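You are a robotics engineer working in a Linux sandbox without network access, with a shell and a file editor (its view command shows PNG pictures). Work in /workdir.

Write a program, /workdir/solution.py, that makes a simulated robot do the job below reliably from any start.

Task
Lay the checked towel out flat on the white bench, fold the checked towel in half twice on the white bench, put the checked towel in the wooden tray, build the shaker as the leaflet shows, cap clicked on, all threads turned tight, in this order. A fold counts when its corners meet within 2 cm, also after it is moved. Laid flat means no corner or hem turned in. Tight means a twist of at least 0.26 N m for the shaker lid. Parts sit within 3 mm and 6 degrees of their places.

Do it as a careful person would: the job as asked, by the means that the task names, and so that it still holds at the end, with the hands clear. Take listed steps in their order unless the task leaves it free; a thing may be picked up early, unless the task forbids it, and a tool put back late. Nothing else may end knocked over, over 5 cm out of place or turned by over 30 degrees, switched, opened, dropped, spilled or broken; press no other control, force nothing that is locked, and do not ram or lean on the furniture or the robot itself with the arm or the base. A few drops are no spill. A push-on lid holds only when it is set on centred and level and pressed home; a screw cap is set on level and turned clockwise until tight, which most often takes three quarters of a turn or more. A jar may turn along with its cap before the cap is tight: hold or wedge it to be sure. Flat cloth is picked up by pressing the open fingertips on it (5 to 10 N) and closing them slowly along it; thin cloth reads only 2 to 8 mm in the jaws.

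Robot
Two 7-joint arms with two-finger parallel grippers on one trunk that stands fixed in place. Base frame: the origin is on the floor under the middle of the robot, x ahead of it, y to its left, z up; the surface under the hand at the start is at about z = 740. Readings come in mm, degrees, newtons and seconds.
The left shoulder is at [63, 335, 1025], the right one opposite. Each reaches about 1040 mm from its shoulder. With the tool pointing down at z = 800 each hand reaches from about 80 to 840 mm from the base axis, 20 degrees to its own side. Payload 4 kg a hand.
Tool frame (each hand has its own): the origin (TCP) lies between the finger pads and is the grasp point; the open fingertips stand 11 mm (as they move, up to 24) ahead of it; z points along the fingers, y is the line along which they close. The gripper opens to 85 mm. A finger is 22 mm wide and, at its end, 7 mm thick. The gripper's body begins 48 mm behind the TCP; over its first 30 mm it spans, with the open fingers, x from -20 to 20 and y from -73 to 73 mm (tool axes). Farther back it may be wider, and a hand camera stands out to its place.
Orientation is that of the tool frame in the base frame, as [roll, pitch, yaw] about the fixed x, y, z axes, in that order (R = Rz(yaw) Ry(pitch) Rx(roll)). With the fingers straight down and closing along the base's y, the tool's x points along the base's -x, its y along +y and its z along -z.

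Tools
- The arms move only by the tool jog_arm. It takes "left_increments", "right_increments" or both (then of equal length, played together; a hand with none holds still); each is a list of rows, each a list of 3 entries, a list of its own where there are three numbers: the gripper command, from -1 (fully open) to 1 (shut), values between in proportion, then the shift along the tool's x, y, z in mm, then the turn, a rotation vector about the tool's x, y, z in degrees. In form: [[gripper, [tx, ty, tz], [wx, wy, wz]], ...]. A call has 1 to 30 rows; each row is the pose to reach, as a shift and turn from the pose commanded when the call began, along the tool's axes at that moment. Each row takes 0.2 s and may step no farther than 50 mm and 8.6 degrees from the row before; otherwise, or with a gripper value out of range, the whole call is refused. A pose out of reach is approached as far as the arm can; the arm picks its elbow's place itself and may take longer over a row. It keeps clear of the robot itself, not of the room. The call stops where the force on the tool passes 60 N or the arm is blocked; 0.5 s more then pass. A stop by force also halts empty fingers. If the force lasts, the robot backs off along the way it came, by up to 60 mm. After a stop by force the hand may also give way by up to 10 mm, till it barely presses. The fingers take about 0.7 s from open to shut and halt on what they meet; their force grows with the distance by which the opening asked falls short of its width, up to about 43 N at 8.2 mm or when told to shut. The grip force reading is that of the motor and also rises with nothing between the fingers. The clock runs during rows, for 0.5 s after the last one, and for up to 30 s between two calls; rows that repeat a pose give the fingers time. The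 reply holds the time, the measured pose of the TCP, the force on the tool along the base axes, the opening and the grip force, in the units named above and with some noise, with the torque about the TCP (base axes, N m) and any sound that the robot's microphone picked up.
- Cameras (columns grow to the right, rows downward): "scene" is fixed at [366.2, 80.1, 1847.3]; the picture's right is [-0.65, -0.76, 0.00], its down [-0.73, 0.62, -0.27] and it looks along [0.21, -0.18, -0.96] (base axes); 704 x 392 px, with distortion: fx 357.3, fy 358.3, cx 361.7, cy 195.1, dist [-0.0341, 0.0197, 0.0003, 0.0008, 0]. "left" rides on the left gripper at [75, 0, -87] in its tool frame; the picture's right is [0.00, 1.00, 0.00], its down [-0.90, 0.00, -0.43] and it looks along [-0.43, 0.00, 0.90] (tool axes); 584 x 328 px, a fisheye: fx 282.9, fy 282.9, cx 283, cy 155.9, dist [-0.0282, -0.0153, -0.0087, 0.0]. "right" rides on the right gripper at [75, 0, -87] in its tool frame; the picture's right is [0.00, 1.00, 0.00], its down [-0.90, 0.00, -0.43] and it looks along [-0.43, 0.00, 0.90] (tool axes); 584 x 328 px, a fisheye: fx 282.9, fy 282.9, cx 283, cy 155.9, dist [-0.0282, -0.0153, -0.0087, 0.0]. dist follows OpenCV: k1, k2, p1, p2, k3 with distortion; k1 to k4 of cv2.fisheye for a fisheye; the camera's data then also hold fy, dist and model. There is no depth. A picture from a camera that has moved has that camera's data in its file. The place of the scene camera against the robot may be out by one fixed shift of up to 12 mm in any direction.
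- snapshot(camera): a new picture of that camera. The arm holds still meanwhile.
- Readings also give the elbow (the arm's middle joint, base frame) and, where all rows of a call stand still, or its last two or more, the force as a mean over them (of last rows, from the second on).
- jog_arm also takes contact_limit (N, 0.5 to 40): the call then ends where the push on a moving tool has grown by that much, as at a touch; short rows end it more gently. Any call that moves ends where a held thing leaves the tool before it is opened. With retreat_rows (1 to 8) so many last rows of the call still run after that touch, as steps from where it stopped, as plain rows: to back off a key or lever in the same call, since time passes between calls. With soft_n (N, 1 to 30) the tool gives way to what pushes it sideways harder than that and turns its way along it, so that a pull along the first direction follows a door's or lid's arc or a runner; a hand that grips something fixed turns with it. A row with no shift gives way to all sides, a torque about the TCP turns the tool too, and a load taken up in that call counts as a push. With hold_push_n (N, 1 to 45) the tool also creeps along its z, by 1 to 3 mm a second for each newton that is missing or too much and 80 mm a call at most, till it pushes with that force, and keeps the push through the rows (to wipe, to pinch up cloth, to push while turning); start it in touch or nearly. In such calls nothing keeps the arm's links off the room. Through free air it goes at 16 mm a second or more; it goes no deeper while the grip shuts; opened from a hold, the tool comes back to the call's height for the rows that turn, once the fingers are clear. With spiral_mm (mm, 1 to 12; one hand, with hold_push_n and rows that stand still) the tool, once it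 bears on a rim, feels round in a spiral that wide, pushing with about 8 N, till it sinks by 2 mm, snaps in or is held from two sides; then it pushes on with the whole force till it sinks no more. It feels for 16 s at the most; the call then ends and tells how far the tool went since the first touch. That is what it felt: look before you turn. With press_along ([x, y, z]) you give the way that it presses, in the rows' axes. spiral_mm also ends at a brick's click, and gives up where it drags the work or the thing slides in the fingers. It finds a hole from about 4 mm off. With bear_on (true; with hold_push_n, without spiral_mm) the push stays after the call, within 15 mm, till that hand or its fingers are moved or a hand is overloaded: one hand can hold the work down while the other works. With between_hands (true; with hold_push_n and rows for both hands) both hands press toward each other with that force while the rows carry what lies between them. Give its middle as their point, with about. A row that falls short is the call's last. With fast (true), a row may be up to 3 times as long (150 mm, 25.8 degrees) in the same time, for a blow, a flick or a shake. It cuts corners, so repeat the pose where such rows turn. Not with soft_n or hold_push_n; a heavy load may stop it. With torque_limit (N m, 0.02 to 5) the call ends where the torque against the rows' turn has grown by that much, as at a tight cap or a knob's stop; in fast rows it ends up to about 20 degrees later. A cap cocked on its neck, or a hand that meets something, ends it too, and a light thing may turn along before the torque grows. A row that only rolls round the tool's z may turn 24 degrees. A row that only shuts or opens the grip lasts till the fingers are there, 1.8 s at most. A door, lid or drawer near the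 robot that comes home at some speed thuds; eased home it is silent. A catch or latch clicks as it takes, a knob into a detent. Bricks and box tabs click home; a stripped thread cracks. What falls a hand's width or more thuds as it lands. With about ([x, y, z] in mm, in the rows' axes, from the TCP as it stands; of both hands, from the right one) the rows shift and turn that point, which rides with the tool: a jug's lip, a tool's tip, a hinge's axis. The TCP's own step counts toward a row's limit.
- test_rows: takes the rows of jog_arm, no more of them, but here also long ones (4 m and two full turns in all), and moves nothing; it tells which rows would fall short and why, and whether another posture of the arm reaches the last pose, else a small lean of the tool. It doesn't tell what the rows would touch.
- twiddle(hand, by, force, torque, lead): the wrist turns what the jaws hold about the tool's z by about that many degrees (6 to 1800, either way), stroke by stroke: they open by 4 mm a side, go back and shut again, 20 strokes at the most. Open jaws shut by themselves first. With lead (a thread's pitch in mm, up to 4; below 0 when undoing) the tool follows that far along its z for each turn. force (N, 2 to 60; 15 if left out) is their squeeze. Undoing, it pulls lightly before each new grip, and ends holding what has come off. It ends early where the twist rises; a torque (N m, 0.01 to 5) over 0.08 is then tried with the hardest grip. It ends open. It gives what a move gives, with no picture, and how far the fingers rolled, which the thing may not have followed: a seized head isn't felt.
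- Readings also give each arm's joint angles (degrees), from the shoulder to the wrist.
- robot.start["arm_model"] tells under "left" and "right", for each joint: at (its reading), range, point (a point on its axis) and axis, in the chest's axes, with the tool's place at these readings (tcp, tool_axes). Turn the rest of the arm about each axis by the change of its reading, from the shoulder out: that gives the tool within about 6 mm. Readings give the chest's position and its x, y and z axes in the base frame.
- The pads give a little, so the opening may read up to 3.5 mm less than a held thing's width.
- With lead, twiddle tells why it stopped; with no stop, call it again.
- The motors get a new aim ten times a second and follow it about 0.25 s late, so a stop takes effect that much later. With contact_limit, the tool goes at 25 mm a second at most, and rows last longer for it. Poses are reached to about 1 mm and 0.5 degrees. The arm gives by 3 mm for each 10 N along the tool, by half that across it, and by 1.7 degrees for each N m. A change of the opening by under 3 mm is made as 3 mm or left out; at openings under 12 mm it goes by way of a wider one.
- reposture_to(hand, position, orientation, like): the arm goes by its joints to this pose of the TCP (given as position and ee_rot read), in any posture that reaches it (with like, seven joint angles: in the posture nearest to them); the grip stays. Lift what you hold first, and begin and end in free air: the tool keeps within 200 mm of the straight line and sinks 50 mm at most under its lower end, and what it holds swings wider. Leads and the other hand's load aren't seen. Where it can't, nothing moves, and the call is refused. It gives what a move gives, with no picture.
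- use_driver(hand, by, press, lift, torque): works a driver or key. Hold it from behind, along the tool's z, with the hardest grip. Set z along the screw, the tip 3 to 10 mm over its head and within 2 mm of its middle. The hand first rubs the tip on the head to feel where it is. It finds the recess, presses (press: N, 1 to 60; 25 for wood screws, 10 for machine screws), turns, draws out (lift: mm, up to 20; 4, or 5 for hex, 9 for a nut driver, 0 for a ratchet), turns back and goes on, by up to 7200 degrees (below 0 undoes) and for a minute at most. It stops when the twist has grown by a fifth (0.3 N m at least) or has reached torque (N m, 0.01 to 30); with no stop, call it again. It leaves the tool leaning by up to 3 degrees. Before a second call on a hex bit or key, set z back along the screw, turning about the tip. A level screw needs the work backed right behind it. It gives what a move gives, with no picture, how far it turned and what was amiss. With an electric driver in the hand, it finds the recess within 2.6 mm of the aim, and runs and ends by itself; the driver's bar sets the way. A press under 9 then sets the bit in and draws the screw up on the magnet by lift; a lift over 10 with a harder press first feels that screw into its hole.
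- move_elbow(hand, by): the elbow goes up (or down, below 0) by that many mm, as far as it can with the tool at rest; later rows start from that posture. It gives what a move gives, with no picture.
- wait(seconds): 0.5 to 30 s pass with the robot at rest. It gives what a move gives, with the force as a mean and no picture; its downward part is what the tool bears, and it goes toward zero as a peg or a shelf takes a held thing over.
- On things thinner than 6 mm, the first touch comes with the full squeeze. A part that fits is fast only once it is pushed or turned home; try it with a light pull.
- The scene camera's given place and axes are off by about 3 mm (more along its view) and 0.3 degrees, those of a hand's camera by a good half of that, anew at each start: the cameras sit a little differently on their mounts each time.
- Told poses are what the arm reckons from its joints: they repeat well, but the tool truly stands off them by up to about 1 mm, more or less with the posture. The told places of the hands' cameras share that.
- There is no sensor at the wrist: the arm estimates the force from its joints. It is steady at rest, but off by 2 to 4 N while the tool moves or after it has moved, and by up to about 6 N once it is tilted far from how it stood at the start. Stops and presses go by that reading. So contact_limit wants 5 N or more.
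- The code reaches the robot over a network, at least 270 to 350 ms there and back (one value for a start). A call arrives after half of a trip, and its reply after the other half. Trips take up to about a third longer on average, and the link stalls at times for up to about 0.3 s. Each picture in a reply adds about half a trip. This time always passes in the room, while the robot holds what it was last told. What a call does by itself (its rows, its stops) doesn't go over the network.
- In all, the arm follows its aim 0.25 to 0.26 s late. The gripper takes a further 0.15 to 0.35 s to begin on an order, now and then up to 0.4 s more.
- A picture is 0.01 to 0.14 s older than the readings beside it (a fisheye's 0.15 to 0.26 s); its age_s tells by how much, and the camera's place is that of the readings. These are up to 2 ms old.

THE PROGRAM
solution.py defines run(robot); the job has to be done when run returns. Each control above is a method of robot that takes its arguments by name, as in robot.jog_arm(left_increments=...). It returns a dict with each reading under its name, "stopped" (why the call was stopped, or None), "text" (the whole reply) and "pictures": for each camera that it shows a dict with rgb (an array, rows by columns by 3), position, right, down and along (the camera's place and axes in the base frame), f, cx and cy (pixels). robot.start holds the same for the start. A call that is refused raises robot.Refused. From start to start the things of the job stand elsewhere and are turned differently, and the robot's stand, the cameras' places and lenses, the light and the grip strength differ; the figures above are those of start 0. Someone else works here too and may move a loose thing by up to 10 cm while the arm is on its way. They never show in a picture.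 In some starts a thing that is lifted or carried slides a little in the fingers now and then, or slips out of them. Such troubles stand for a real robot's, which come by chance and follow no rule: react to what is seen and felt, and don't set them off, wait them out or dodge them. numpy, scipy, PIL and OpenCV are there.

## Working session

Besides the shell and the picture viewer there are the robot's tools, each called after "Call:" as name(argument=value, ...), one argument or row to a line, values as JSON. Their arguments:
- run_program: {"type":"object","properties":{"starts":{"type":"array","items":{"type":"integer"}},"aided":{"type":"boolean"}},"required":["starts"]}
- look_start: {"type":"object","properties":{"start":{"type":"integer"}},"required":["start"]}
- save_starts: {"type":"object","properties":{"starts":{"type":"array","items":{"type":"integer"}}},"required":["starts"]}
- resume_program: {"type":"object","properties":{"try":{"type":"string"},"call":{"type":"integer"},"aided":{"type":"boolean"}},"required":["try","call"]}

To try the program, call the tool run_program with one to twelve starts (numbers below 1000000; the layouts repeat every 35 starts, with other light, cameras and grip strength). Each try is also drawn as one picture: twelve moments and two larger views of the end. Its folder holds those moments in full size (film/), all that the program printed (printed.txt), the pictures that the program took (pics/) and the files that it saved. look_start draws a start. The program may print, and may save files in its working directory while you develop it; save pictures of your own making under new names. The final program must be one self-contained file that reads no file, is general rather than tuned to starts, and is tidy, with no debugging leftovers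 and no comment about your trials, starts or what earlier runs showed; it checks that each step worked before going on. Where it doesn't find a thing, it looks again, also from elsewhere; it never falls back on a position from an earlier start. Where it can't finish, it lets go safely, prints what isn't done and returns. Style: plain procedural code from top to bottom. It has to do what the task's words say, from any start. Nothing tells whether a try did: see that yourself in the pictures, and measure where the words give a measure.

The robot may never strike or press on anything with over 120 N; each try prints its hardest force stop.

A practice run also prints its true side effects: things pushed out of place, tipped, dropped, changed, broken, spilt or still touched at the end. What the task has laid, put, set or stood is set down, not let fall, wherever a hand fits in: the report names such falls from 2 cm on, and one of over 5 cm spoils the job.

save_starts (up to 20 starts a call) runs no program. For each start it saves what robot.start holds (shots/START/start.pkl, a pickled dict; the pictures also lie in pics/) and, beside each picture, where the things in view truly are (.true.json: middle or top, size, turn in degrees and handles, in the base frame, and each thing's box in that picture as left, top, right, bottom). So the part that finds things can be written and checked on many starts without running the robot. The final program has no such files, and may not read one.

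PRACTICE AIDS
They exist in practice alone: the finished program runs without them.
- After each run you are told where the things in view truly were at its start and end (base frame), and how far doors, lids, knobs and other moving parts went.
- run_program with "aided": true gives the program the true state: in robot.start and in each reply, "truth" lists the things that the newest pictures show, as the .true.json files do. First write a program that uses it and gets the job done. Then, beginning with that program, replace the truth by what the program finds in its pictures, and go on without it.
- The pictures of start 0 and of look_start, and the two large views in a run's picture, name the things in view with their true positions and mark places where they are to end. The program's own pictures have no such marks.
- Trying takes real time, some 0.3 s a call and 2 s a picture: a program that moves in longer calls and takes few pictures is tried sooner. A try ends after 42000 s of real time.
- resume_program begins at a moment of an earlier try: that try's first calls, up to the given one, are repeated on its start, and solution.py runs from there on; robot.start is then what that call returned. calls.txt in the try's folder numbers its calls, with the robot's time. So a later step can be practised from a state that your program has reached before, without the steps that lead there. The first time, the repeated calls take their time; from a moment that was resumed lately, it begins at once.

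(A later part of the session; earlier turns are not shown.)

```bash
cd /workdir; cat src/c_towel.py | head -480
```

```text
# ---------------------------------------------------------------- holding cloth

def clamp(hands):
    """Shuts the fingers with their full force, which they only reach once they are off the bench."""
    play({hand: [here(hand, 6), here(hand, 6, 3 * UP), here(hand, 0, 3 * UP), here(hand, 0, 3 * UP)] for hand in hands})
    for _ in range(3):
        weak = [hand for hand in hands if now["reply"][hand + "_finger_force"] < 19]
        if weak:
            play({hand: [here(hand, gap(hand) + 4, UP), here(hand, 0, UP), here(hand, 0, UP)] for hand in weak})


def pinch(spots, opening):
    """Presses the open fingertips on the cloth at {hand: (place, yaw)} and closes them along it."""
    aim.update({hand: (yaw, UPRIGHT) for hand, (place, yaw) in spots.items()})
    tilts = {hand: level_tilt(hand, np.r_[place, TOP + 8], yaw) for hand, (place, yaw) in spots.items()}
    log("    >> tilts", {hand: round(float(np.linalg.norm(t))) for hand, t in tilts.items()})  #dev
    glide({hand: by_tips(hand, np.r_[place, TOP + 60], yaw, tilts[hand], opening) for hand, (place, yaw) in spots.items()})
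    for opening in (opening, opening + 6, opening + 12):
        goals = {hand: by_tips(hand, np.r_[place, TOP + 8], yaw, tilts[hand], opening) for hand, (place, yaw) in spots.items()}
        play({hand: line(pos(hand), rot(hand), *goal, step=99, count=3) + [goal] * 2 for hand, goal in goals.items()})
        closing = [opening] * 3 + list(np.linspace(opening, 13, (opening - 8) // 5))
        bear({hand: [here(hand, g, rot(hand)[:, 2] * (tip_reach(opening) - tip_reach(g))) for g in closing] for hand in spots}, 7)
        clamp(list(spots))
        spots = {hand: spots[hand] for hand in spots if gap(hand) < 0.5}
        if not spots:
            return
        play({hand: [here(hand, opening + 6)] * 2 for hand in spots})
    raise Trouble("the fingers did not catch the towel")


def sweep(goals, count, power=1.0, yaws=None, tilt=None):
    """Carries pinched cloth to {hand: fingertips}, starting and ending softly. With a power over 1 it goes across early."""
    progress = np.cumsum(np.convolve(np.ones(count), np.ones(4))) / (4 * count)
    paths = {}
    for hand, goal in goals.items():
        start, (yaw0, tilt0) = tip(hand), aim[hand]
        aim[hand] = yaw1, tilt1 = yaws[hand] if yaws else yaw0, tilt0 if tilt is None else tilt
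        offset = turn_vector(rot(hand) @ by_tips(hand, start, yaw0, tilt0)[1].T)
        paths[hand] = []
        for s in progress:
            tips = start + (goal - start) * [1 - (1 - s) ** power, 1 - (1 - s) ** power, s]
            r = by_tips(hand, tips, yaw0 + (yaw1 - yaw0) * s, np.multiply(tilt0, 1 - s) + np.multiply(tilt1, s))[1]
            r = turn(offset * (1 - s)) @ r
            paths[hand].append((tips - 24 * r[:, 2], r, 0))
    play(paths)
    check_held(goals)


def check_held(hands):
    if any(gap(hand) < 0.4 for hand in hands):
        raise Trouble("the towel slipped out of the fingers")


def has_layers(hand, count):
    return 1.07 * count - 0.38 < gap(hand) < count + 3.3


def let_go(hands, opening, rise=80):
    play({hand: [here(hand, opening)] * 3 + line(pos(hand), rot(hand), *here(hand, opening, (UP - rot(hand)[:, 2]) * rise / 2), count=5)
          for hand in hands})


def scoop(hand, place, inward, opening):
    """Takes the cloth by an edge that lies on the bench: one finger holds it down while the other slides in under it."""
    def pose(g, lead=0):
        tilt = np.cross(np.r_[inward, 0], UP) * min(10, math.degrees(math.asin(2 / (g + 7))))
        p, r, _ = by_tips(hand, np.r_[place + inward * (opening - 10 - g / 2), TOP + 9], yaw_across(inward, 0), tilt, g)
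        return p, r, max(13, g - lead)
    first = pose(opening)
    move(hand, first[0] + 40 * UP, first[1], opening)
    if move(hand, first[0], step=8, contact_limit=12):
        return False
    tw("scoop", hand)  #dev
    closing = [pose(g, 5) for g in np.linspace(opening, 13, (opening - 8) // 5)]
    bear({hand: [first] * 3 + closing}, 10, press_along=downward(hand))
    clamp([hand])
    log("    >> scoop", gap(hand))  #dev
    tw("scooped", hand)  #dev
    return has_layers(hand, 2)


def grip_overhang(hand, place, inward, r, opening, way, bite, layers):
    """Takes a hem that hangs over the bench's edge by its two faces, or else lets it be. The lower fingertip follows way: (inward, z)."""
    side = np.sign(r[:2, 1] @ inward)
    drift = 1.3 * (r[:2, 2] - inward * (r[:2, 2] @ inward)) / -r[2, 2]

    def pose(s, z, g=opening):
        return by_finger(np.r_[place + inward * s + drift * (TOP + 8 - z), z], r, g, side)
    entry = pose(*way[0])
    move(hand, pose(way[0][0], TOP + 50)[0], r, opening)
    move(hand, pose(way[0][0], TOP + 8)[0])
    if move(hand, entry[0], step=5, contact_limit=10):
        deepest = way[0][1] + pos(hand)[2] - entry[0][2] + 2
        log("    !! deepest", deepest)  #dev
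        if deepest > TOP - 10:
            raise Trouble("there is no room for the fingers beside the bench")
        way = [(s, max(z, deepest)) for s, z in way]
    play({hand: line(pos(hand), rot(hand), *pose(*way[1]), count=3) + [pose(*point) for point in way[2:] + way[-1:]]})
    tw("under", hand)  #dev
    last, z = way[-1]
    closing = [pose(last + (bite - last) * s, z, opening + (13 - opening) * s) for s in np.linspace(0, 1, 13)]
    play({hand: jaws_first(closing) + [pose(bite, z, 0)] * 3})
    if now["reply"][hand + "_finger_force"] < 19:
        clamp([hand])
    log("    >> overhang", gap(hand))  #dev
    if has_layers(hand, layers):
        return True
    tw("missed", hand)  #dev
    play({hand: jaws_first(closing[::-1]) + [pose(*point) for point in way[-1:] + way[::-1]] + [pose(way[0][0], TOP + 50)]})
    return False


def slide_off(hand, way, opening):
    """Opens a little, with the lower finger kept still, draws the fingers out along this way and lifts them."""
    tips, r = tip(hand), rot(hand)
    shifts = [np.multiply(way, s) for s in (0, 0, 0, *range(0, 50, 5))]
    play({hand: [by_finger(tips + shift, r, opening, -1) for shift in shifts + [shifts[-1] + z * UP for z in (15, 50)]]})


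# ---------------------------------------------------------------- the towel

LONG, WIDE = 452.0, 314.0


def look_pose(hand, centre):
    """A pose beside centre from which the hand's camera looks straight down."""
    side = 1 if hand == "left" else -1
    return np.r_[centre + [0, side * 165], TOP + 260], turn([-25 * side, 0, 0]) @ down(-90 * side), 85


def hover(centre):
    goals = {hand: look_pose(hand, np.array(centre, float)) for hand in HANDS}
    for hand in reversed(HANDS):
        if np.linalg.norm(turn_vector(goals[hand][1] @ rot(hand).T)) > 50:
            swing(hand, *goals[hand][:2])
    glide(goals)


def look_down(centre):
    hover(centre)
    return [snap(hand) for hand in HANDS]


def find_scene():
    """Finds the towel, the bench's front edge, the foot of the leaflet and the tray."""
    first = [prepared(now["robot"].start["pictures"][hand], 85) for hand in HANDS]
    if now["reply"]["right_joint angles"][1] < 0 or now["reply"]["right_elbow"][1] < -450:
        call("move_elbow", hand="right", by=120)
    swing("left", [430, 200, 1080], down(-120))
    first.append(snap("left"))
    outline = towel_outline(first, (550, -100), 450)
    centres = [(520, -100), (520, 80), (520, -250)]
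    if outline is not None:
        centres.insert(0, outline.mean(0))
    for _ in range(6):
        centre = centres.pop(0)
        mark("start")  #dev
        pics = look_down(centre)
        outline = towel_outline(pics, centre, 330)
        if outline is not None and np.linalg.norm(outline.mean(0) - centre) < 25:
            break
        if outline is not None:
            centres.insert(0, outline.mean(0))
        if not centres:
            raise Trouble("the towel was not found")
    if outline is None:
        raise Trouble("the towel was not found")
    middle, near = outline.mean(0), outline[:, 0].min()
    edge = front_edge(pics, middle[1], near - 150, near + 25) or front_edge(look_down(centre - [80, 0]), middle[1], near - 220, near + 25)
    if edge is None:
        raise Trouble("the bench's edge was not found")
    scene.update(middle=middle, outline=outline, edge=edge, foot=leaflet_foot(pics, middle[1], edge + 385, edge + 560))
    scene["tray"] = tray_pose(first + pics, middle + [30, 320], edge) or look_at_tray(middle + [30, 320])
    log("    >> scene", middle.round(), round(edge, 1), [round(scene["foot"](middle[1] + y)) for y in (-156, 156)], scene["tray"])  #dev
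    return pics


def look_at_tray(guess):
    for shift in ((0, -50), (0, 70), (110, 0), (-90, 0)):
        p = np.r_[guess + shift, TOP + 280]
        swing("left", p, lean("left", p, -90))
        mark("tray")  #dev
        tray = tray_pose([snap("left")], guess, scene["edge"])
        if tray:
            log("    >> tray", tray)  #dev
            return tray
    raise Trouble("the tray was not found")


def tray_rim(near, far):
    """The y of the tray's rightmost point between these distances from the bench's edge."""
    centre, angle = scene["tray"]
    corners = [centre + (a * heading(angle) + b * heading(angle + 90))[:2] for a, b in ((-145, 110), (-145, -110), (145, -110), (145, 110))]
    rim = np.vstack([np.linspace(a, b, 40) for a, b in zip(corners, corners[1:])])
    return rim[(rim[:, 0] > scene["edge"] + near) & (rim[:, 0] < scene["edge"] + far), 1].min(initial=1000)


def nudge_tray():
    """Slides the tray a little to the left where it leaves the towel too little room. Tells whether it did."""
    need = min(40, scene["middle"][1] + max(191 - tray_rim(-50, 240), 161 - tray_rim(-50, LONG + 13)))
    log("    >> nudge", round(need))  #dev
    if need < 8:
        return False
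    centre, angle = scene["tray"]
    pose = lambda s, z: by_tips("left", np.r_[centre, TOP + z] + s * heading(angle + 90), angle - 90, opening=85)
    move("left", *pose(60, 140))
    move("left", *pose(60, 16), step=20)
    move("left", *pose(93 + need, 16), step=6, contact_limit=25)
    play({"left": [here("left", 85, shift) for shift in ((0, -12, 0), (0, -12, 120))]})
    scene["tray"] = look_at_tray(centre + [0, need])
    return True


def nudge_leaflet():
    """Slides the leaflet a little back where it leaves the towel too little room. Tells whether it did."""
    ys = {"left": scene["middle"][1] + 140, "right": scene["middle"][1] - 140}
    need = {hand: np.clip(scene["edge"] + LONG - 5 - scene["foot"](y), -14, 36) for hand, y in ys.items()}
    log("    >> leaflet", need)  #dev
    if max(need.values()) < 18:
        return False
    hover(scene["middle"])
    pose = lambda hand, s, z: by_tips(hand, np.array([scene["foot"](ys[hand]) - 7 + s, ys[hand], TOP + z]), -90 if hand == "left" else 90)
    play({hand: [pose(hand, -40, 90), pose(hand, -14, 30), pose(hand, -14, 9), pose(hand, -14, 9)] for hand in HANDS})
    tw("leaflet", "left")  #dev
    play({hand: line(pos(hand), rot(hand), *pose(hand, need[hand], 9), count=10) for hand in HANDS}, contact_limit=12)
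    tw("leaflet pushed", "left")  #dev
    play({hand: [here(hand, 0, shift) for shift in ((-10, 0, 8), (-50, 0, 90))] for hand in HANDS})
    return True


def pinch_row(cells, row, left, right, opening):
    """Pinches the towel with both hands, at these offsets (away, to the left) from the two outer squares of a row."""
    a, b = check_at(cells, row, 7)[0], check_at(cells, row, 0)[0]
    across = unit(a - b)
    axes = np.array([-left_of(across), across])
    pinch({"left": (a + left @ axes, yaw_across(axes[0], -90)), "right": (b + right @ axes, yaw_across(axes[0], 90))}, opening)


def lay_back(y, longer):
    """Lifts the pinched towel, so that its flaps fall open, and lays it down with its far hem first. It hangs longer by {hand: mm}."""
    near = min(scene["edge"], math.sqrt(700 ** 2 - (SHOULDER["left"][1] - y - 135) ** 2) - 237)
    left, right = tip("left"), tip("right")
    sides = {"left": left[1], "right": right[1] + 4}
    sweep({hand: np.array([left[0] - 33, sides[hand], TOP + 290 + longer[hand]]) for hand in HANDS}, 12, yaws={"left": -90, "right": 90})
    y -= (sides["left"] + sides["right"]) / 2
    sweep({hand: np.array([near + 380, y + sides[hand], TOP + 270 + longer[hand]]) for hand in HANDS}, 7)
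    sweep({hand: np.array([near + 125 - longer[hand], y + sides[hand], TOP + 35 + 0.7 * longer[hand]]) for hand in HANDS}, 14, 1.35)
    let_go(HANDS, 45)


def shake_out(pics, y):
    """Takes the crumpled towel at two squares on its far side and lays it down anew."""
    outline = towel_outline(pics, scene["middle"], 330)
    if outline is None:
        raise Trouble("the towel was lost from sight")
    dots = np.array([p for pic in pics for p in dark_checks(pic, TOP + 4)])

    def square(offset):
        nearest = dots[np.linalg.norm(dots - outline.mean(0) - offset, axis=1).argmin()]
        return dots[np.linalg.norm(dots - nearest, axis=1) < 14].mean(0)
    pinch({"left": (square((34, 129)) + [14.5, -5], -90), "right": (square((72, -140)) + [8, -18], 90)}, 50)
    lay_back(y - 18, {"left": 0, "right": 35})


def drape(cells, reach, y, far):
    """Hangs the towel by the ends of its far hem in front of the bench, and draws it up over the edge till that hem is at far."""
    def hold(columns, aside):
        seen = [column for column in columns if (0, column) in cells] or columns[:1]
        column = next((column for column in seen if reach[column] >= 22), seen[0])
        return 14 if reach[column] >= 22 else -5, aside if column == columns[0] else PITCH * (column - columns[0])
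    edge = scene["edge"]
    holds = {"left": hold((7, 6, 5), -5), "right": hold((0, 1, 2), -19)}
    pinch_row(cells, 0, holds["left"], holds["right"], 46)
    span = 7 * PITCH + holds["left"][1] - holds["right"][1]
    span = np.clip(np.linalg.norm(tip("left") - tip("right")), span - 8, span + 1)
    sides = {"left": y + span / 2, "right": y - span / 2}
    to = lambda x, z, way: {hand: np.array([x, sides[hand], z]) + way * (holds[hand][0] - 14) for hand in HANDS}
    sweep(to(edge - 25, TOP + 445, UP), 22, 0.8, {"left": -90, "right": 90})
    sweep(to(edge - 20, TOP + 260, UP), 6)
    sweep(to(far - 32, TOP + 25, heading(0)), 22)
    sweep(to(far - 32, TOP + 8, heading(0)), 2)
    play({hand: [here(hand, 14, (x, 0, 0)) for x in (0, 0, 5.5, 11, 16.5, 22)]
          + [here(hand, 30, (22 - 17 * s, 0, 70 * s)) for s in (0.25, 0.5, 0.75, 1)] for hand in HANDS})


def row_counts(cells, rows):
    return np.array([sum((row, column) in cells for column in range(8)) for row in range(rows)])


def lies_flat(cells, reach, least, far):
    """All rows of squares show, but for one that hangs over the bench's edge, and the far hem runs out fully in at least so many columns."""
    counts = row_counts(cells, 11)
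    if counts[:10].min() < 6 or counts[:10].sum() < 77 or ((reach >= 22) & (reach <= 40)).sum() < least:
        return False
    return counts[10] >= 5 or check_at(cells, 10, 4)[0][0] < scene["edge"] + 10 and check_at(cells, 0, 4)[0][0] > far - 58


def lay_flat(pics):
    y = min(scene["middle"][1] + 8, tray_rim(-50, LONG + 13) - WIDE / 2 - 12)
    far = min(scene["foot"](y - WIDE / 2) + 2, scene["foot"](y + WIDE / 2) + 2, scene["edge"] + LONG + 13)
    cells, reach = {}, None
    for attempt in range(8):
        counts = row_counts(cells, 10)
        try:
            if counts[7:].sum() >= 16:
                mark("l1")  #dev
                pinch_row(cells, 6, (0, -13), (0, -10), 46)
                lay_back(y, {"left": 35, "right": 35})
            elif counts[:4].sum() >= 18:
                mark("flat")  #dev
                drape(cells, reach, y, far)
            else:
                mark("l1")  #dev
                shake_out(pics, y)
        except Trouble:
            log("    !! flat step failed")  #dev
            let_go_safely()
        pics = look_down((scene["edge"] + 215, y))
        cells = scene["cells"] = lattice(pics, TOP + 2.5)
        reach = hem_reach(pics, cells) if cells else None
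        log("    >> rows", row_counts(cells, 11), reach)  #dev
        if lies_flat(cells, reach, 5 - attempt // 2, far):
            return
    raise Trouble("the towel would not lie flat")


def fold_across():
    """Lifts the towel by its middle line, so that it hangs doubled, and draws it on to the bench with its hems overhanging."""
    edge = scene["edge"]
    y = min(scene["middle"][1] + 8, tray_rim(-50, 240) - 186)
    pinch_row(scene["cells"], 5, (4, -13), (6, -10), 44)
    span, skew = np.linalg.norm(tip("left") - tip("right")), 10
    left = y + WIDE / 2 - 18
    to = lambda x, z: {"left": np.array([x, left, z]), "right": np.array([x, left - span, z])}
    sweep(to(tip("left")[0], TOP + 250), 10, yaws={"left": -90, "right": 90})
    sweep(to(edge - 40, TOP + 250), 9)
    sweep(to(edge - 20, TOP + 160), 4)
    goals, slant = to(edge + 184, TOP + 12), math.degrees(skew / span)
    goals["right"][0] += skew
    sweep(goals, 18, yaws={"left": slant - 90, "right": slant + 90}, tilt=(0, 20, 0))
    let_go(HANDS, 30)
    for shift in (165, 130):
        mark("f1")  #dev
        scene["cells"] = lattice(look_down((max(edge + shift, 235 + shift), y)), TOP + 6)
        counts = row_counts(scene["cells"], 8)
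        log("    >> rows", counts)  #dev
        if counts[1:5].sum() >= 26 and counts[6:].sum() <= 3:
            return
    raise Trouble("the first fold is not even")


def carry(goals, rolls, count):
    """Carries the flap to {hand: fingertips}, while the hands roll to {hand: roll}."""
    paths = {}
    for hand, goal in goals.items():
        start, roll = tip(hand), now[hand + " roll"]
        offset = turn_vector(rot(hand) @ rolled(hand, start, roll).T)
        paths[hand] = []
        for s in np.arange(1, count + 1) / count:
            tips = start + (goal - start) * s
            r = turn(offset * (1 - s)) @ rolled(hand, tips, roll + (rolls[hand] - roll) * s)
            paths[hand].append((tips - 24 * r[:, 2], r, 0))
        now[hand + " roll"] = rolls[hand]
    play(paths)
    check_held(goals)


def take_left_side(cells):
    """The left hand takes the two overhanging corners and lifts the left edge by them. Then the right takes the far end of that edge.
    Gives how far ahead of the corners the left fingertips hold."""
    edge, ahead, leftward = scene["edge"], np.array([1.0, 0]), np.array([0, 1.0])
    square, away, across = check_at(cells, 5, 7)
    corner = np.array([edge - 16, (square - 22 * away + 7 * across)[1]])
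    above = np.r_[corner + 20, TOP + 120]
    swing("left", above, rolled("left", above, -28, 12))
    square = check_at(cells, 0, 7)[0]
    above = np.r_[square + [0, -145], TOP + 190]
    swing("right", above, lean("right", above, 0))
    play({"right": [by_tips("right", np.r_[square - 20 * away - 30 * across, TOP + z], 0, (0, 15, 0)) for z in (60, 60, 30, 12, 12)]})
    bear({"right": [here("right", 0)] * 4}, 9, press_along=downward("right"), bear_on=True)
    way = [(-16, TOP - 41), (16, TOP - 40), (16, TOP - 25), (19, TOP - 8), (26, TOP + 7)]
    r = rolled("left", np.r_[corner, TOP], -28, 12)
    if not any(grip_overhang("left", corner + shift, -leftward, r, 85, way, 35, 2) for shift in ((0, 0), (1, 4), (2, -4), (0, 9))):
        raise Trouble("the fingers did not catch the two corners")
    tw("c shut", "left")  #dev
    move("right", pos("right") + 25 * UP, step=10)
    now.update({"left roll": -28, "right roll": 0})
    carry({"left": tip("left") + [3 - 75 * rot("left")[0, 2], -13, 53]}, {"left": -15}, 6)
    for attempt in range(5):
        above = np.r_[square + [0, -10], TOP + 120]
        move("right", above, lean("right", above, 0), 80)
        mark("rod")  #dev
        seen = end_check(snap("right"), square, ahead, leftward, 11)
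        log("    >> rod end moved", None if seen is None else (seen - square).round())  #dev
        if seen is not None and (seen - square)[1] > -20 and np.linalg.norm(seen - square) < 45:
            square = seen
        place = square - 10 * away + (5 - min(attempt, 3)) * across
        place[1] = max(place[1] - 4, min(place[1], tray_rim(place[0] - edge - 14, place[0] - edge + 14) - 26))
        if scoop("right", place, -across, 44):
            return -40 * r[0, 2]
        let_go(["right"], 44, 40)
    raise Trouble("the fingers did not catch the end of the fold")


def slid_by(pics, corner, along):
    """How far the lower half has slid to the left at its near and its far end, going by its outer squares."""
    dots = np.array([p for pic in pics for p in dark_checks(pic, TOP + 4)]).reshape(-1, 2) - corner
    ahead, off = dots @ along, dots @ left_of(along) - 32
    outer = (off > -24) & (off < 7) & (ahead > 5) & (ahead < 240)
    halves = [off[outer & half] for half in (ahead < 120, ahead >= 120)]
    log("    >> outer", [h.round() for h in halves])  #dev
    return [np.median(half if len(half) else off[outer]) if outer.any() else 0 for half in halves]


def fold_along():
    """Turns the left half over on to the right one like a page, and aims it at where the lower corners are seen."""
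    square, away, across = check_at(scene["cells"], 5, 0)
    near = square - 22 * away - 32 * across
    inset = take_left_side(scene["cells"])
    span = np.linalg.norm(tip("right") - tip("left")) + 1

    def flap(x, y, z, far_y, far_z, left_roll, right_roll, count):
        far = np.array([x + math.sqrt(span ** 2 - (far_y - y) ** 2 - (far_z - z) ** 2), far_y, TOP + far_z])
        carry({"left": np.array([x, y, TOP + z]), "right": far}, {"left": left_roll, "right": right_roll}, count)
    x, y = scene["edge"] + 27 + inset, tip("right")[1] - 8
    rest = max(min(tray_rim(-50, 240) - 212, scene["middle"][1] - 36), near[1] + 30)
    flap(x, y, 55, y + 4, 50, -15, -10, 6)
    flap(x, rest + 249, 74, rest + 246, 76, -10, -5, 8)
    flap(x, rest + 178, 130, rest + 166, 129, 0, 0, 6)
    mark("f2 top")  #dev
    ahead, leftward = np.array([1.0, 0]), np.array([0, 1.0])
    near = end_check(snap("left"), np.array([scene["edge"] + 30, rest + 36]), -ahead, -leftward)
    far = end_check(snap("right"), np.array([scene["edge"] + 235, rest + 20]), ahead, -leftward)
    log("    >> base", near, far)  #dev
    if near is None and far is None:
        raise Trouble("the towel's lower half was not seen")
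    near, far = far - [203, -20] if near is None else near, near + [203, -20] if far is None else far
    along = unit(far - near)
    near, far = near - 25 * along - 32 * left_of(along), far + 3 * along - 32 * left_of(along)

    def approach(short, z, far_z, roll, count):
        along = unit(far - near)
        x, y = near + inset * along + 36 * left_of(along)
        flap(x, y + short, z, (far + 31 * left_of(along))[1] + short, far_z, roll, roll * 8 / 7, count)
    approach(128, 127, 130, 0, 2)
    approach(92, 100, 123, 13, 4)
    for short, z, far_z, roll, count in ((52, 62, 102, 26, 5), (22, 36, 72, 31, 4)):
        log("    >> corners", near.round(), far.round())  #dev
        approach(short, z, far_z, roll, count)
        mark("f2 pull")  #dev
        slid = slid_by([snap(hand) for hand in HANDS], near, unit(far - near))
        near, far = near + leftward * slid[0], far + leftward * slid[1]
    log("    >> corners", near.round(), far.round())  #dev
    approach(7, 21, 44, 34, 3)
    approach(0, 12, 15, 35, 3)
    tw("f2 laid", "left")  #dev
    slide_off("right", (0.15, -0.8, 0.5), 26)
    tw("f2 far off", "right")  #dev
    slide_off("left", (-1, 0, 0), 13)
    tw("f2 open", "left")  #dev
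    above = np.r_[max(near[0] + 80, 380), near[1] + 300, TOP + 220]
    move("left", above, lean("left", above, 0), 85)
    scene["packet"] = look_at_packet((near + far) / 2 + [0, WIDE / 4]) or (near, unit(far - near))


def packet_corner(pic):
    """The near right corner of the twice-folded towel, going by the squares of its top layer, and the direction of its long side."""
    cells = lattice([pic], TOP + 9)
    rows = np.flatnonzero(row_counts(cells, 8) >= 2)
    log("    >> packet", row_counts(cells, 8))  #dev
    if not 3 <= len(rows) <= 6:
        return None
    square, along, across = check_at(cells, rows[-1], 0)
    return (square - 33 * along, along) if abs(bearing(along)) < 25 else None


def look_at_packet(guess):
    for shift, height in ((25, 230), (-20, 190), (-60, 150)):
```

```bash
cd /workdir; sed -n 480,570p src/c_towel.py; cat src/z_dev.py
```

```text
    for shift, height in ((25, 230), (-20, 190), (-60, 150)):
        p = np.r_[guess + [shift, 0], TOP + height]
        move("right", p, lean("right", p, 0), 85)
        mark("packet")  #dev
        pic = snap("right")
        packet = packet_corner(pic)
        if packet and np.linalg.norm(packet[0] + [LONG / 4, WIDE / 4] - guess) < 55:
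            return packet
    if towel_outline([pic], guess, 200) is None:
        raise Trouble("the folded towel was not found")
    print("The folded towel's top layer is not smooth.")
    return None


def take_packet(r, opening):
    """The right hand slides the packet a little over the bench's edge, and the left takes all its layers there."""
    edge, (corner, along) = scene["edge"], scene["packet"]
    x, y = corner + along * LONG / 2 + left_of(along) * (WIDE / 4 - 5)
    hem = np.array([min(corner[0], edge - 27), corner[1] + 24])
    aside, above = np.array([x + 32, y - 170, TOP + 220]), np.r_[hem + [10, 0], TOP + 130]
    move("right", aside, lean("right", aside, 0), 70)
    swing("left", above, r)
    stop = x + 11 + hem[0] - corner[0]
    push = [(x + 32, z) for z in (90, 60, 25, 8, 2, 2)] + [(s, 2) for s in (*np.linspace(x + 32, stop, 12), stop)]
    play({"right": [by_tips("right", np.array([s, y, TOP + z]), 0, opening=70) for s, z in push]})
    depth = 33 if edge > 260 else 20

    def push_on(by):
        play({"right": [here("right", 70, (-by * s, 0, 0)) for s in (0.25, 0.5, 0.75, 1, 1)]})
    for _ in range(4):
        for _ in range(3):
            mark("t pushed")  #dev
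            packet = packet_corner(snap("left"))
            if not packet or np.linalg.norm(packet[0] + [0, 24] - hem) > 50:
                break
            hem[1], short = packet[0][1] + 24, packet[0][0] - hem[0]
            log("    >> short", round(short))  #dev
            if short < 5:
                hem[0] += np.clip(short, -6, 0)
                break
            push_on(short)
        deep = min(edge - 7 - hem[0], 27)
        way = [(-9, TOP - depth), (deep, TOP - depth + 1), (deep, TOP - depth / 2), (deep, TOP - 5), (deep + 3, TOP + 7)]
        if grip_overhang("left", hem, np.array([1.0, 0]), r, opening, way, deep + 8, 4):
            tw("t pinched", "left")  #dev
            play({"right": [here("right", 70, shift) for shift in ((6, 0, 8), (8, 0, 50), (40, -200, 190))]})
            return
        move("left", above)
        if hem[0] > edge - 35:
            hem[0] -= 7
            push_on(7)
    raise Trouble("the fingers did not catch all the layers")


def put_in_tray():
    """Lifts the packet by its hems and draws it over the tray's far rim down into the tray."""
    centre, angle = scene["tray"] = look_at_tray(scene["tray"][0])
    slope, opening = (np.interp(scene["edge"], (230, 330), ends) for ends in ((30, 42), (85, 72)))
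    sideways = np.clip((-200 - scene["packet"][0][1]) / 4.7, 0, 16)

    def slant(yaw, back):
        return turn_vector(turn(heading(yaw + 90) * -back) @ turn(heading(yaw) * -sideways))
    take_packet(turn(slant(0, slope)) @ down(-90), opening)
    aim["left"] = (-90, slant(0, slope))
    sweep({"left": np.r_[tip("left")[:2] + [170, 0], TOP + 290]}, 15, 0.8, tilt=slant(0, 0))
    along = heading(angle)[:2]
    sweep({"left": np.r_[centre + 160 * along, TOP + 290]}, 14, yaws={"left": angle - 90}, tilt=slant(angle, 0))
    tw("t hang", "left")  #dev
    sweep({"left": np.r_[centre + 160 * along, TOP + 255]}, 3)
    sweep({"left": np.r_[centre - 86 * along - 44 * left_of(along), TOP + 15]}, 22, 1.2, tilt=slant(angle, 30))
    tw("t laid", "left")  #dev
    tips, r = tip("left"), rot("left")
    side = np.sign(r[:2, 1] @ along)
    retreat = [(6, 0, 13), (6, 0, 13), (10, 0, 20), (10, 0, 26), (10, 0, 26)] + [(10 + 4 * k, 7 * k, 26) for k in range(1, 9)]
    play({"left": [by_finger(tips + np.r_[-along * back, z], r, opening, side) for back, z, opening in retreat]})
    for shift in (-25, 30):
        p = np.r_[centre + [0, shift], TOP + 230]
        move("left", p, lean("left", p, -90), 85)
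        mark("end")  #dev
        outline = towel_outline([snap("left")], centre, 220)
        log("    >> in tray", None if outline is None else (outline.mean(0) - centre).round())  #dev
        if outline is not None and np.linalg.norm(outline.mean(0) - centre) < 50:
            return
    raise Trouble("the towel does not lie well inside the tray")


import time, traceback
LOG = open("log.txt", "w")
DEV = dict(n=0, pics=0, tag="", t0=time.time())
SHORT = {"wire mixing ball": "ball", "strainer": "strainer", "carry ring": "ring", "shaker lid": "lid", "spout cap": "cap", "shaker bottle": "bottle"}


class Cap(BaseException):
    pass


def log(*a):
    print(*a, file=LOG, flush=True)


def log_reply(control, arguments, reply):
    DEV["n"] += 1
    if reply["t"] > CAP:
        raise Cap()
    who = [f.name for f in traceback.extract_stack()[:-2] if f.name not in ("play", "move", "call")][-2:]
    for h in HANDS:
        if arguments.get("hand") == h or h + "_increments" in arguments:
            log(DEV["n"], "t", reply["t"], h[0], reply[h + "_position"], [round(v) for v in reply[h + "_ee_rot"]], "F", reply[h + "_force"], "gap", reply[h + "_finger_gap"], reply[h + "_finger_force"], "q", [round(v) for v in reply[h + "_joint angles"]], "el", [round(v) for v in reply[h + "_elbow"]], "/".join(who), reply["stopped"] or "")
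    for text in reply["text"].split("\n"):
        if text and not text.startswith(("t:", "left_", "right_", "chest", "left joints allow", "right joints allow", "hardest", "stops so far", "stopped")):
            log("    !!", text)


def mark(tag):
    DEV["tag"] = tag


def log_snap(hand, reply):
    DEV["n"] += 1
    log(DEV["n"], "snap", hand, gap(hand), DEV["tag"])
    for t in reply.get("truth", []):
        if t["name"] == "checked towel":
            log("   TW", DEV["tag"], DEV["n"], [[int(a) for a in c] for c in t["own_corners"]], t["lies_open"], t["top_z"])
        elif t["name"] in SHORT:
            log("   AT", SHORT[t["name"]], t["centre"], t["tilt"], t["yaw"], t["foot_top_z"])
        elif t["name"] == "shaker leaflet":
            log("   LF", t["centre"], t["yaw"], t["tilt"])
        elif t["name"] == "linen tray":
            log("   TR", t["top"], t["yaw"] + 90)


def tw(tag, hand):
    mark(tag)
    snap(hand)
    mark("")


def which(robot):
    st = robot.start
    v = np.array(st["left_position"][:2] + st["right_position"][:2] + list(st["pictures"]["scene"]["position"]) + list(st["pictures"]["right"]["position"]) + list(st["pictures"]["left"]["position"]))
    s = min(TAB, key=lambda s: np.linalg.norm(np.array(TAB[s]) - v))
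    return s if np.linalg.norm(np.array(TAB[s]) - v) < 2 else None


def dump_towel():
    p = np.array([scene["edge"] + 200, scene["middle"][1] - 280, 1000])
    rise(); swing("right", p, lean("right", p, 0))
    p = np.r_[scene["middle"] + [0, 100], 1000]
    move("left", np.r_[max(pos("left")[0], 380), pos("left")[1], 960]); swing("left", p, lean("left", p, -90)); jaws("left", 85)
    outline = towel_outline([snap("left")], scene["middle"], 330)
    if outline is not None and outline.mean(0)[1] < tray_rim(0, 500):
        c = outline[np.linalg.norm(outline - outline.mean(0), axis=1).argmin()]
        pinch({"left": (c, -90)}, 60)
        sweep({"left": np.r_[c, 1130]}, 9)
        sweep({"left": np.r_[scene["tray"][0] + [0, 60], 1130]}, 9)
        sweep({"left": np.r_[scene["tray"][0] + [0, 40], 830]}, 8)
        let_go(["left"], 50, 160)


def trials(name, offsets):
    grip = None
    for off in offsets:
        if grip is None:
            grip = grasp(name)
            if not bring(name, grip, scene["work"]):
                grip = None
                continue
        work = scene["work"]
        scene["work"] = work + off
        ok = seat(name, grip)
        scene["work"] = work
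        log("    >> TRIAL", name, off, ok)
        if ok:
            z = TOP + SEATS[name][0] + grip[2] + 0.3
            play({"right": [(np.r_[work + grip[:2], z], rot("right"), 72)] * 4 + [(np.r_[work + grip[:2], z], rot("right"), 0)] * 5})
            if off is offsets[-1]:
                jaws("right", 72); rise(); del loose[name]
                return
            move("right", pos("right") + 45 * UP, step=10)
        else:
            rise(TOP + 190 + grip[2])
            set_down(name, grip, side_place())
            grip = None


def trial_run(v):
    stand_bottle()
    fit("strainer", set_on)
    true_up_camera()
    for name in ("ring", "lid"):
        if v.get(name):
            trials(name, v[name])


def dev_run(steps):
    s = which(now["robot"])
    v = VARIANTS.get(s, {})
    globals().update(v)
    log("    >> variant", s, v)
    try:
        try:
            if v.get("SKIP"):
                make_room(find_scene())
                raise Trouble("skipped")
            for name, step in steps[:4]:
                log("    >> STEP", name, now["reply"]["t"])
                step()
        except Trouble as e:
            log("    !! TROUBLE", e, [f.name for f in traceback.extract_tb(e.__traceback__)])
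            print("TROUBLE", e)
            if not v.get("SKIP"):
                tw("trouble", "left"); snap("right")
                let_go_safely()
            if not TOWEL_ONLY:
                dump_towel()
        if not TOWEL_ONLY:
            log("    >> STEP shaker", now["reply"]["t"])
            trial_run(v) if v.get("ring") or v.get("lid") else build_shaker()
        log("    >> STEP end", now["reply"]["t"])
    except Cap:
        log("    !! CAP")
    except Exception as e:
        log("    !! EXC", traceback.format_exc())
        print("EXC", traceback.format_exc().split("\n")[-2][:100])
        let_go_safely()
```

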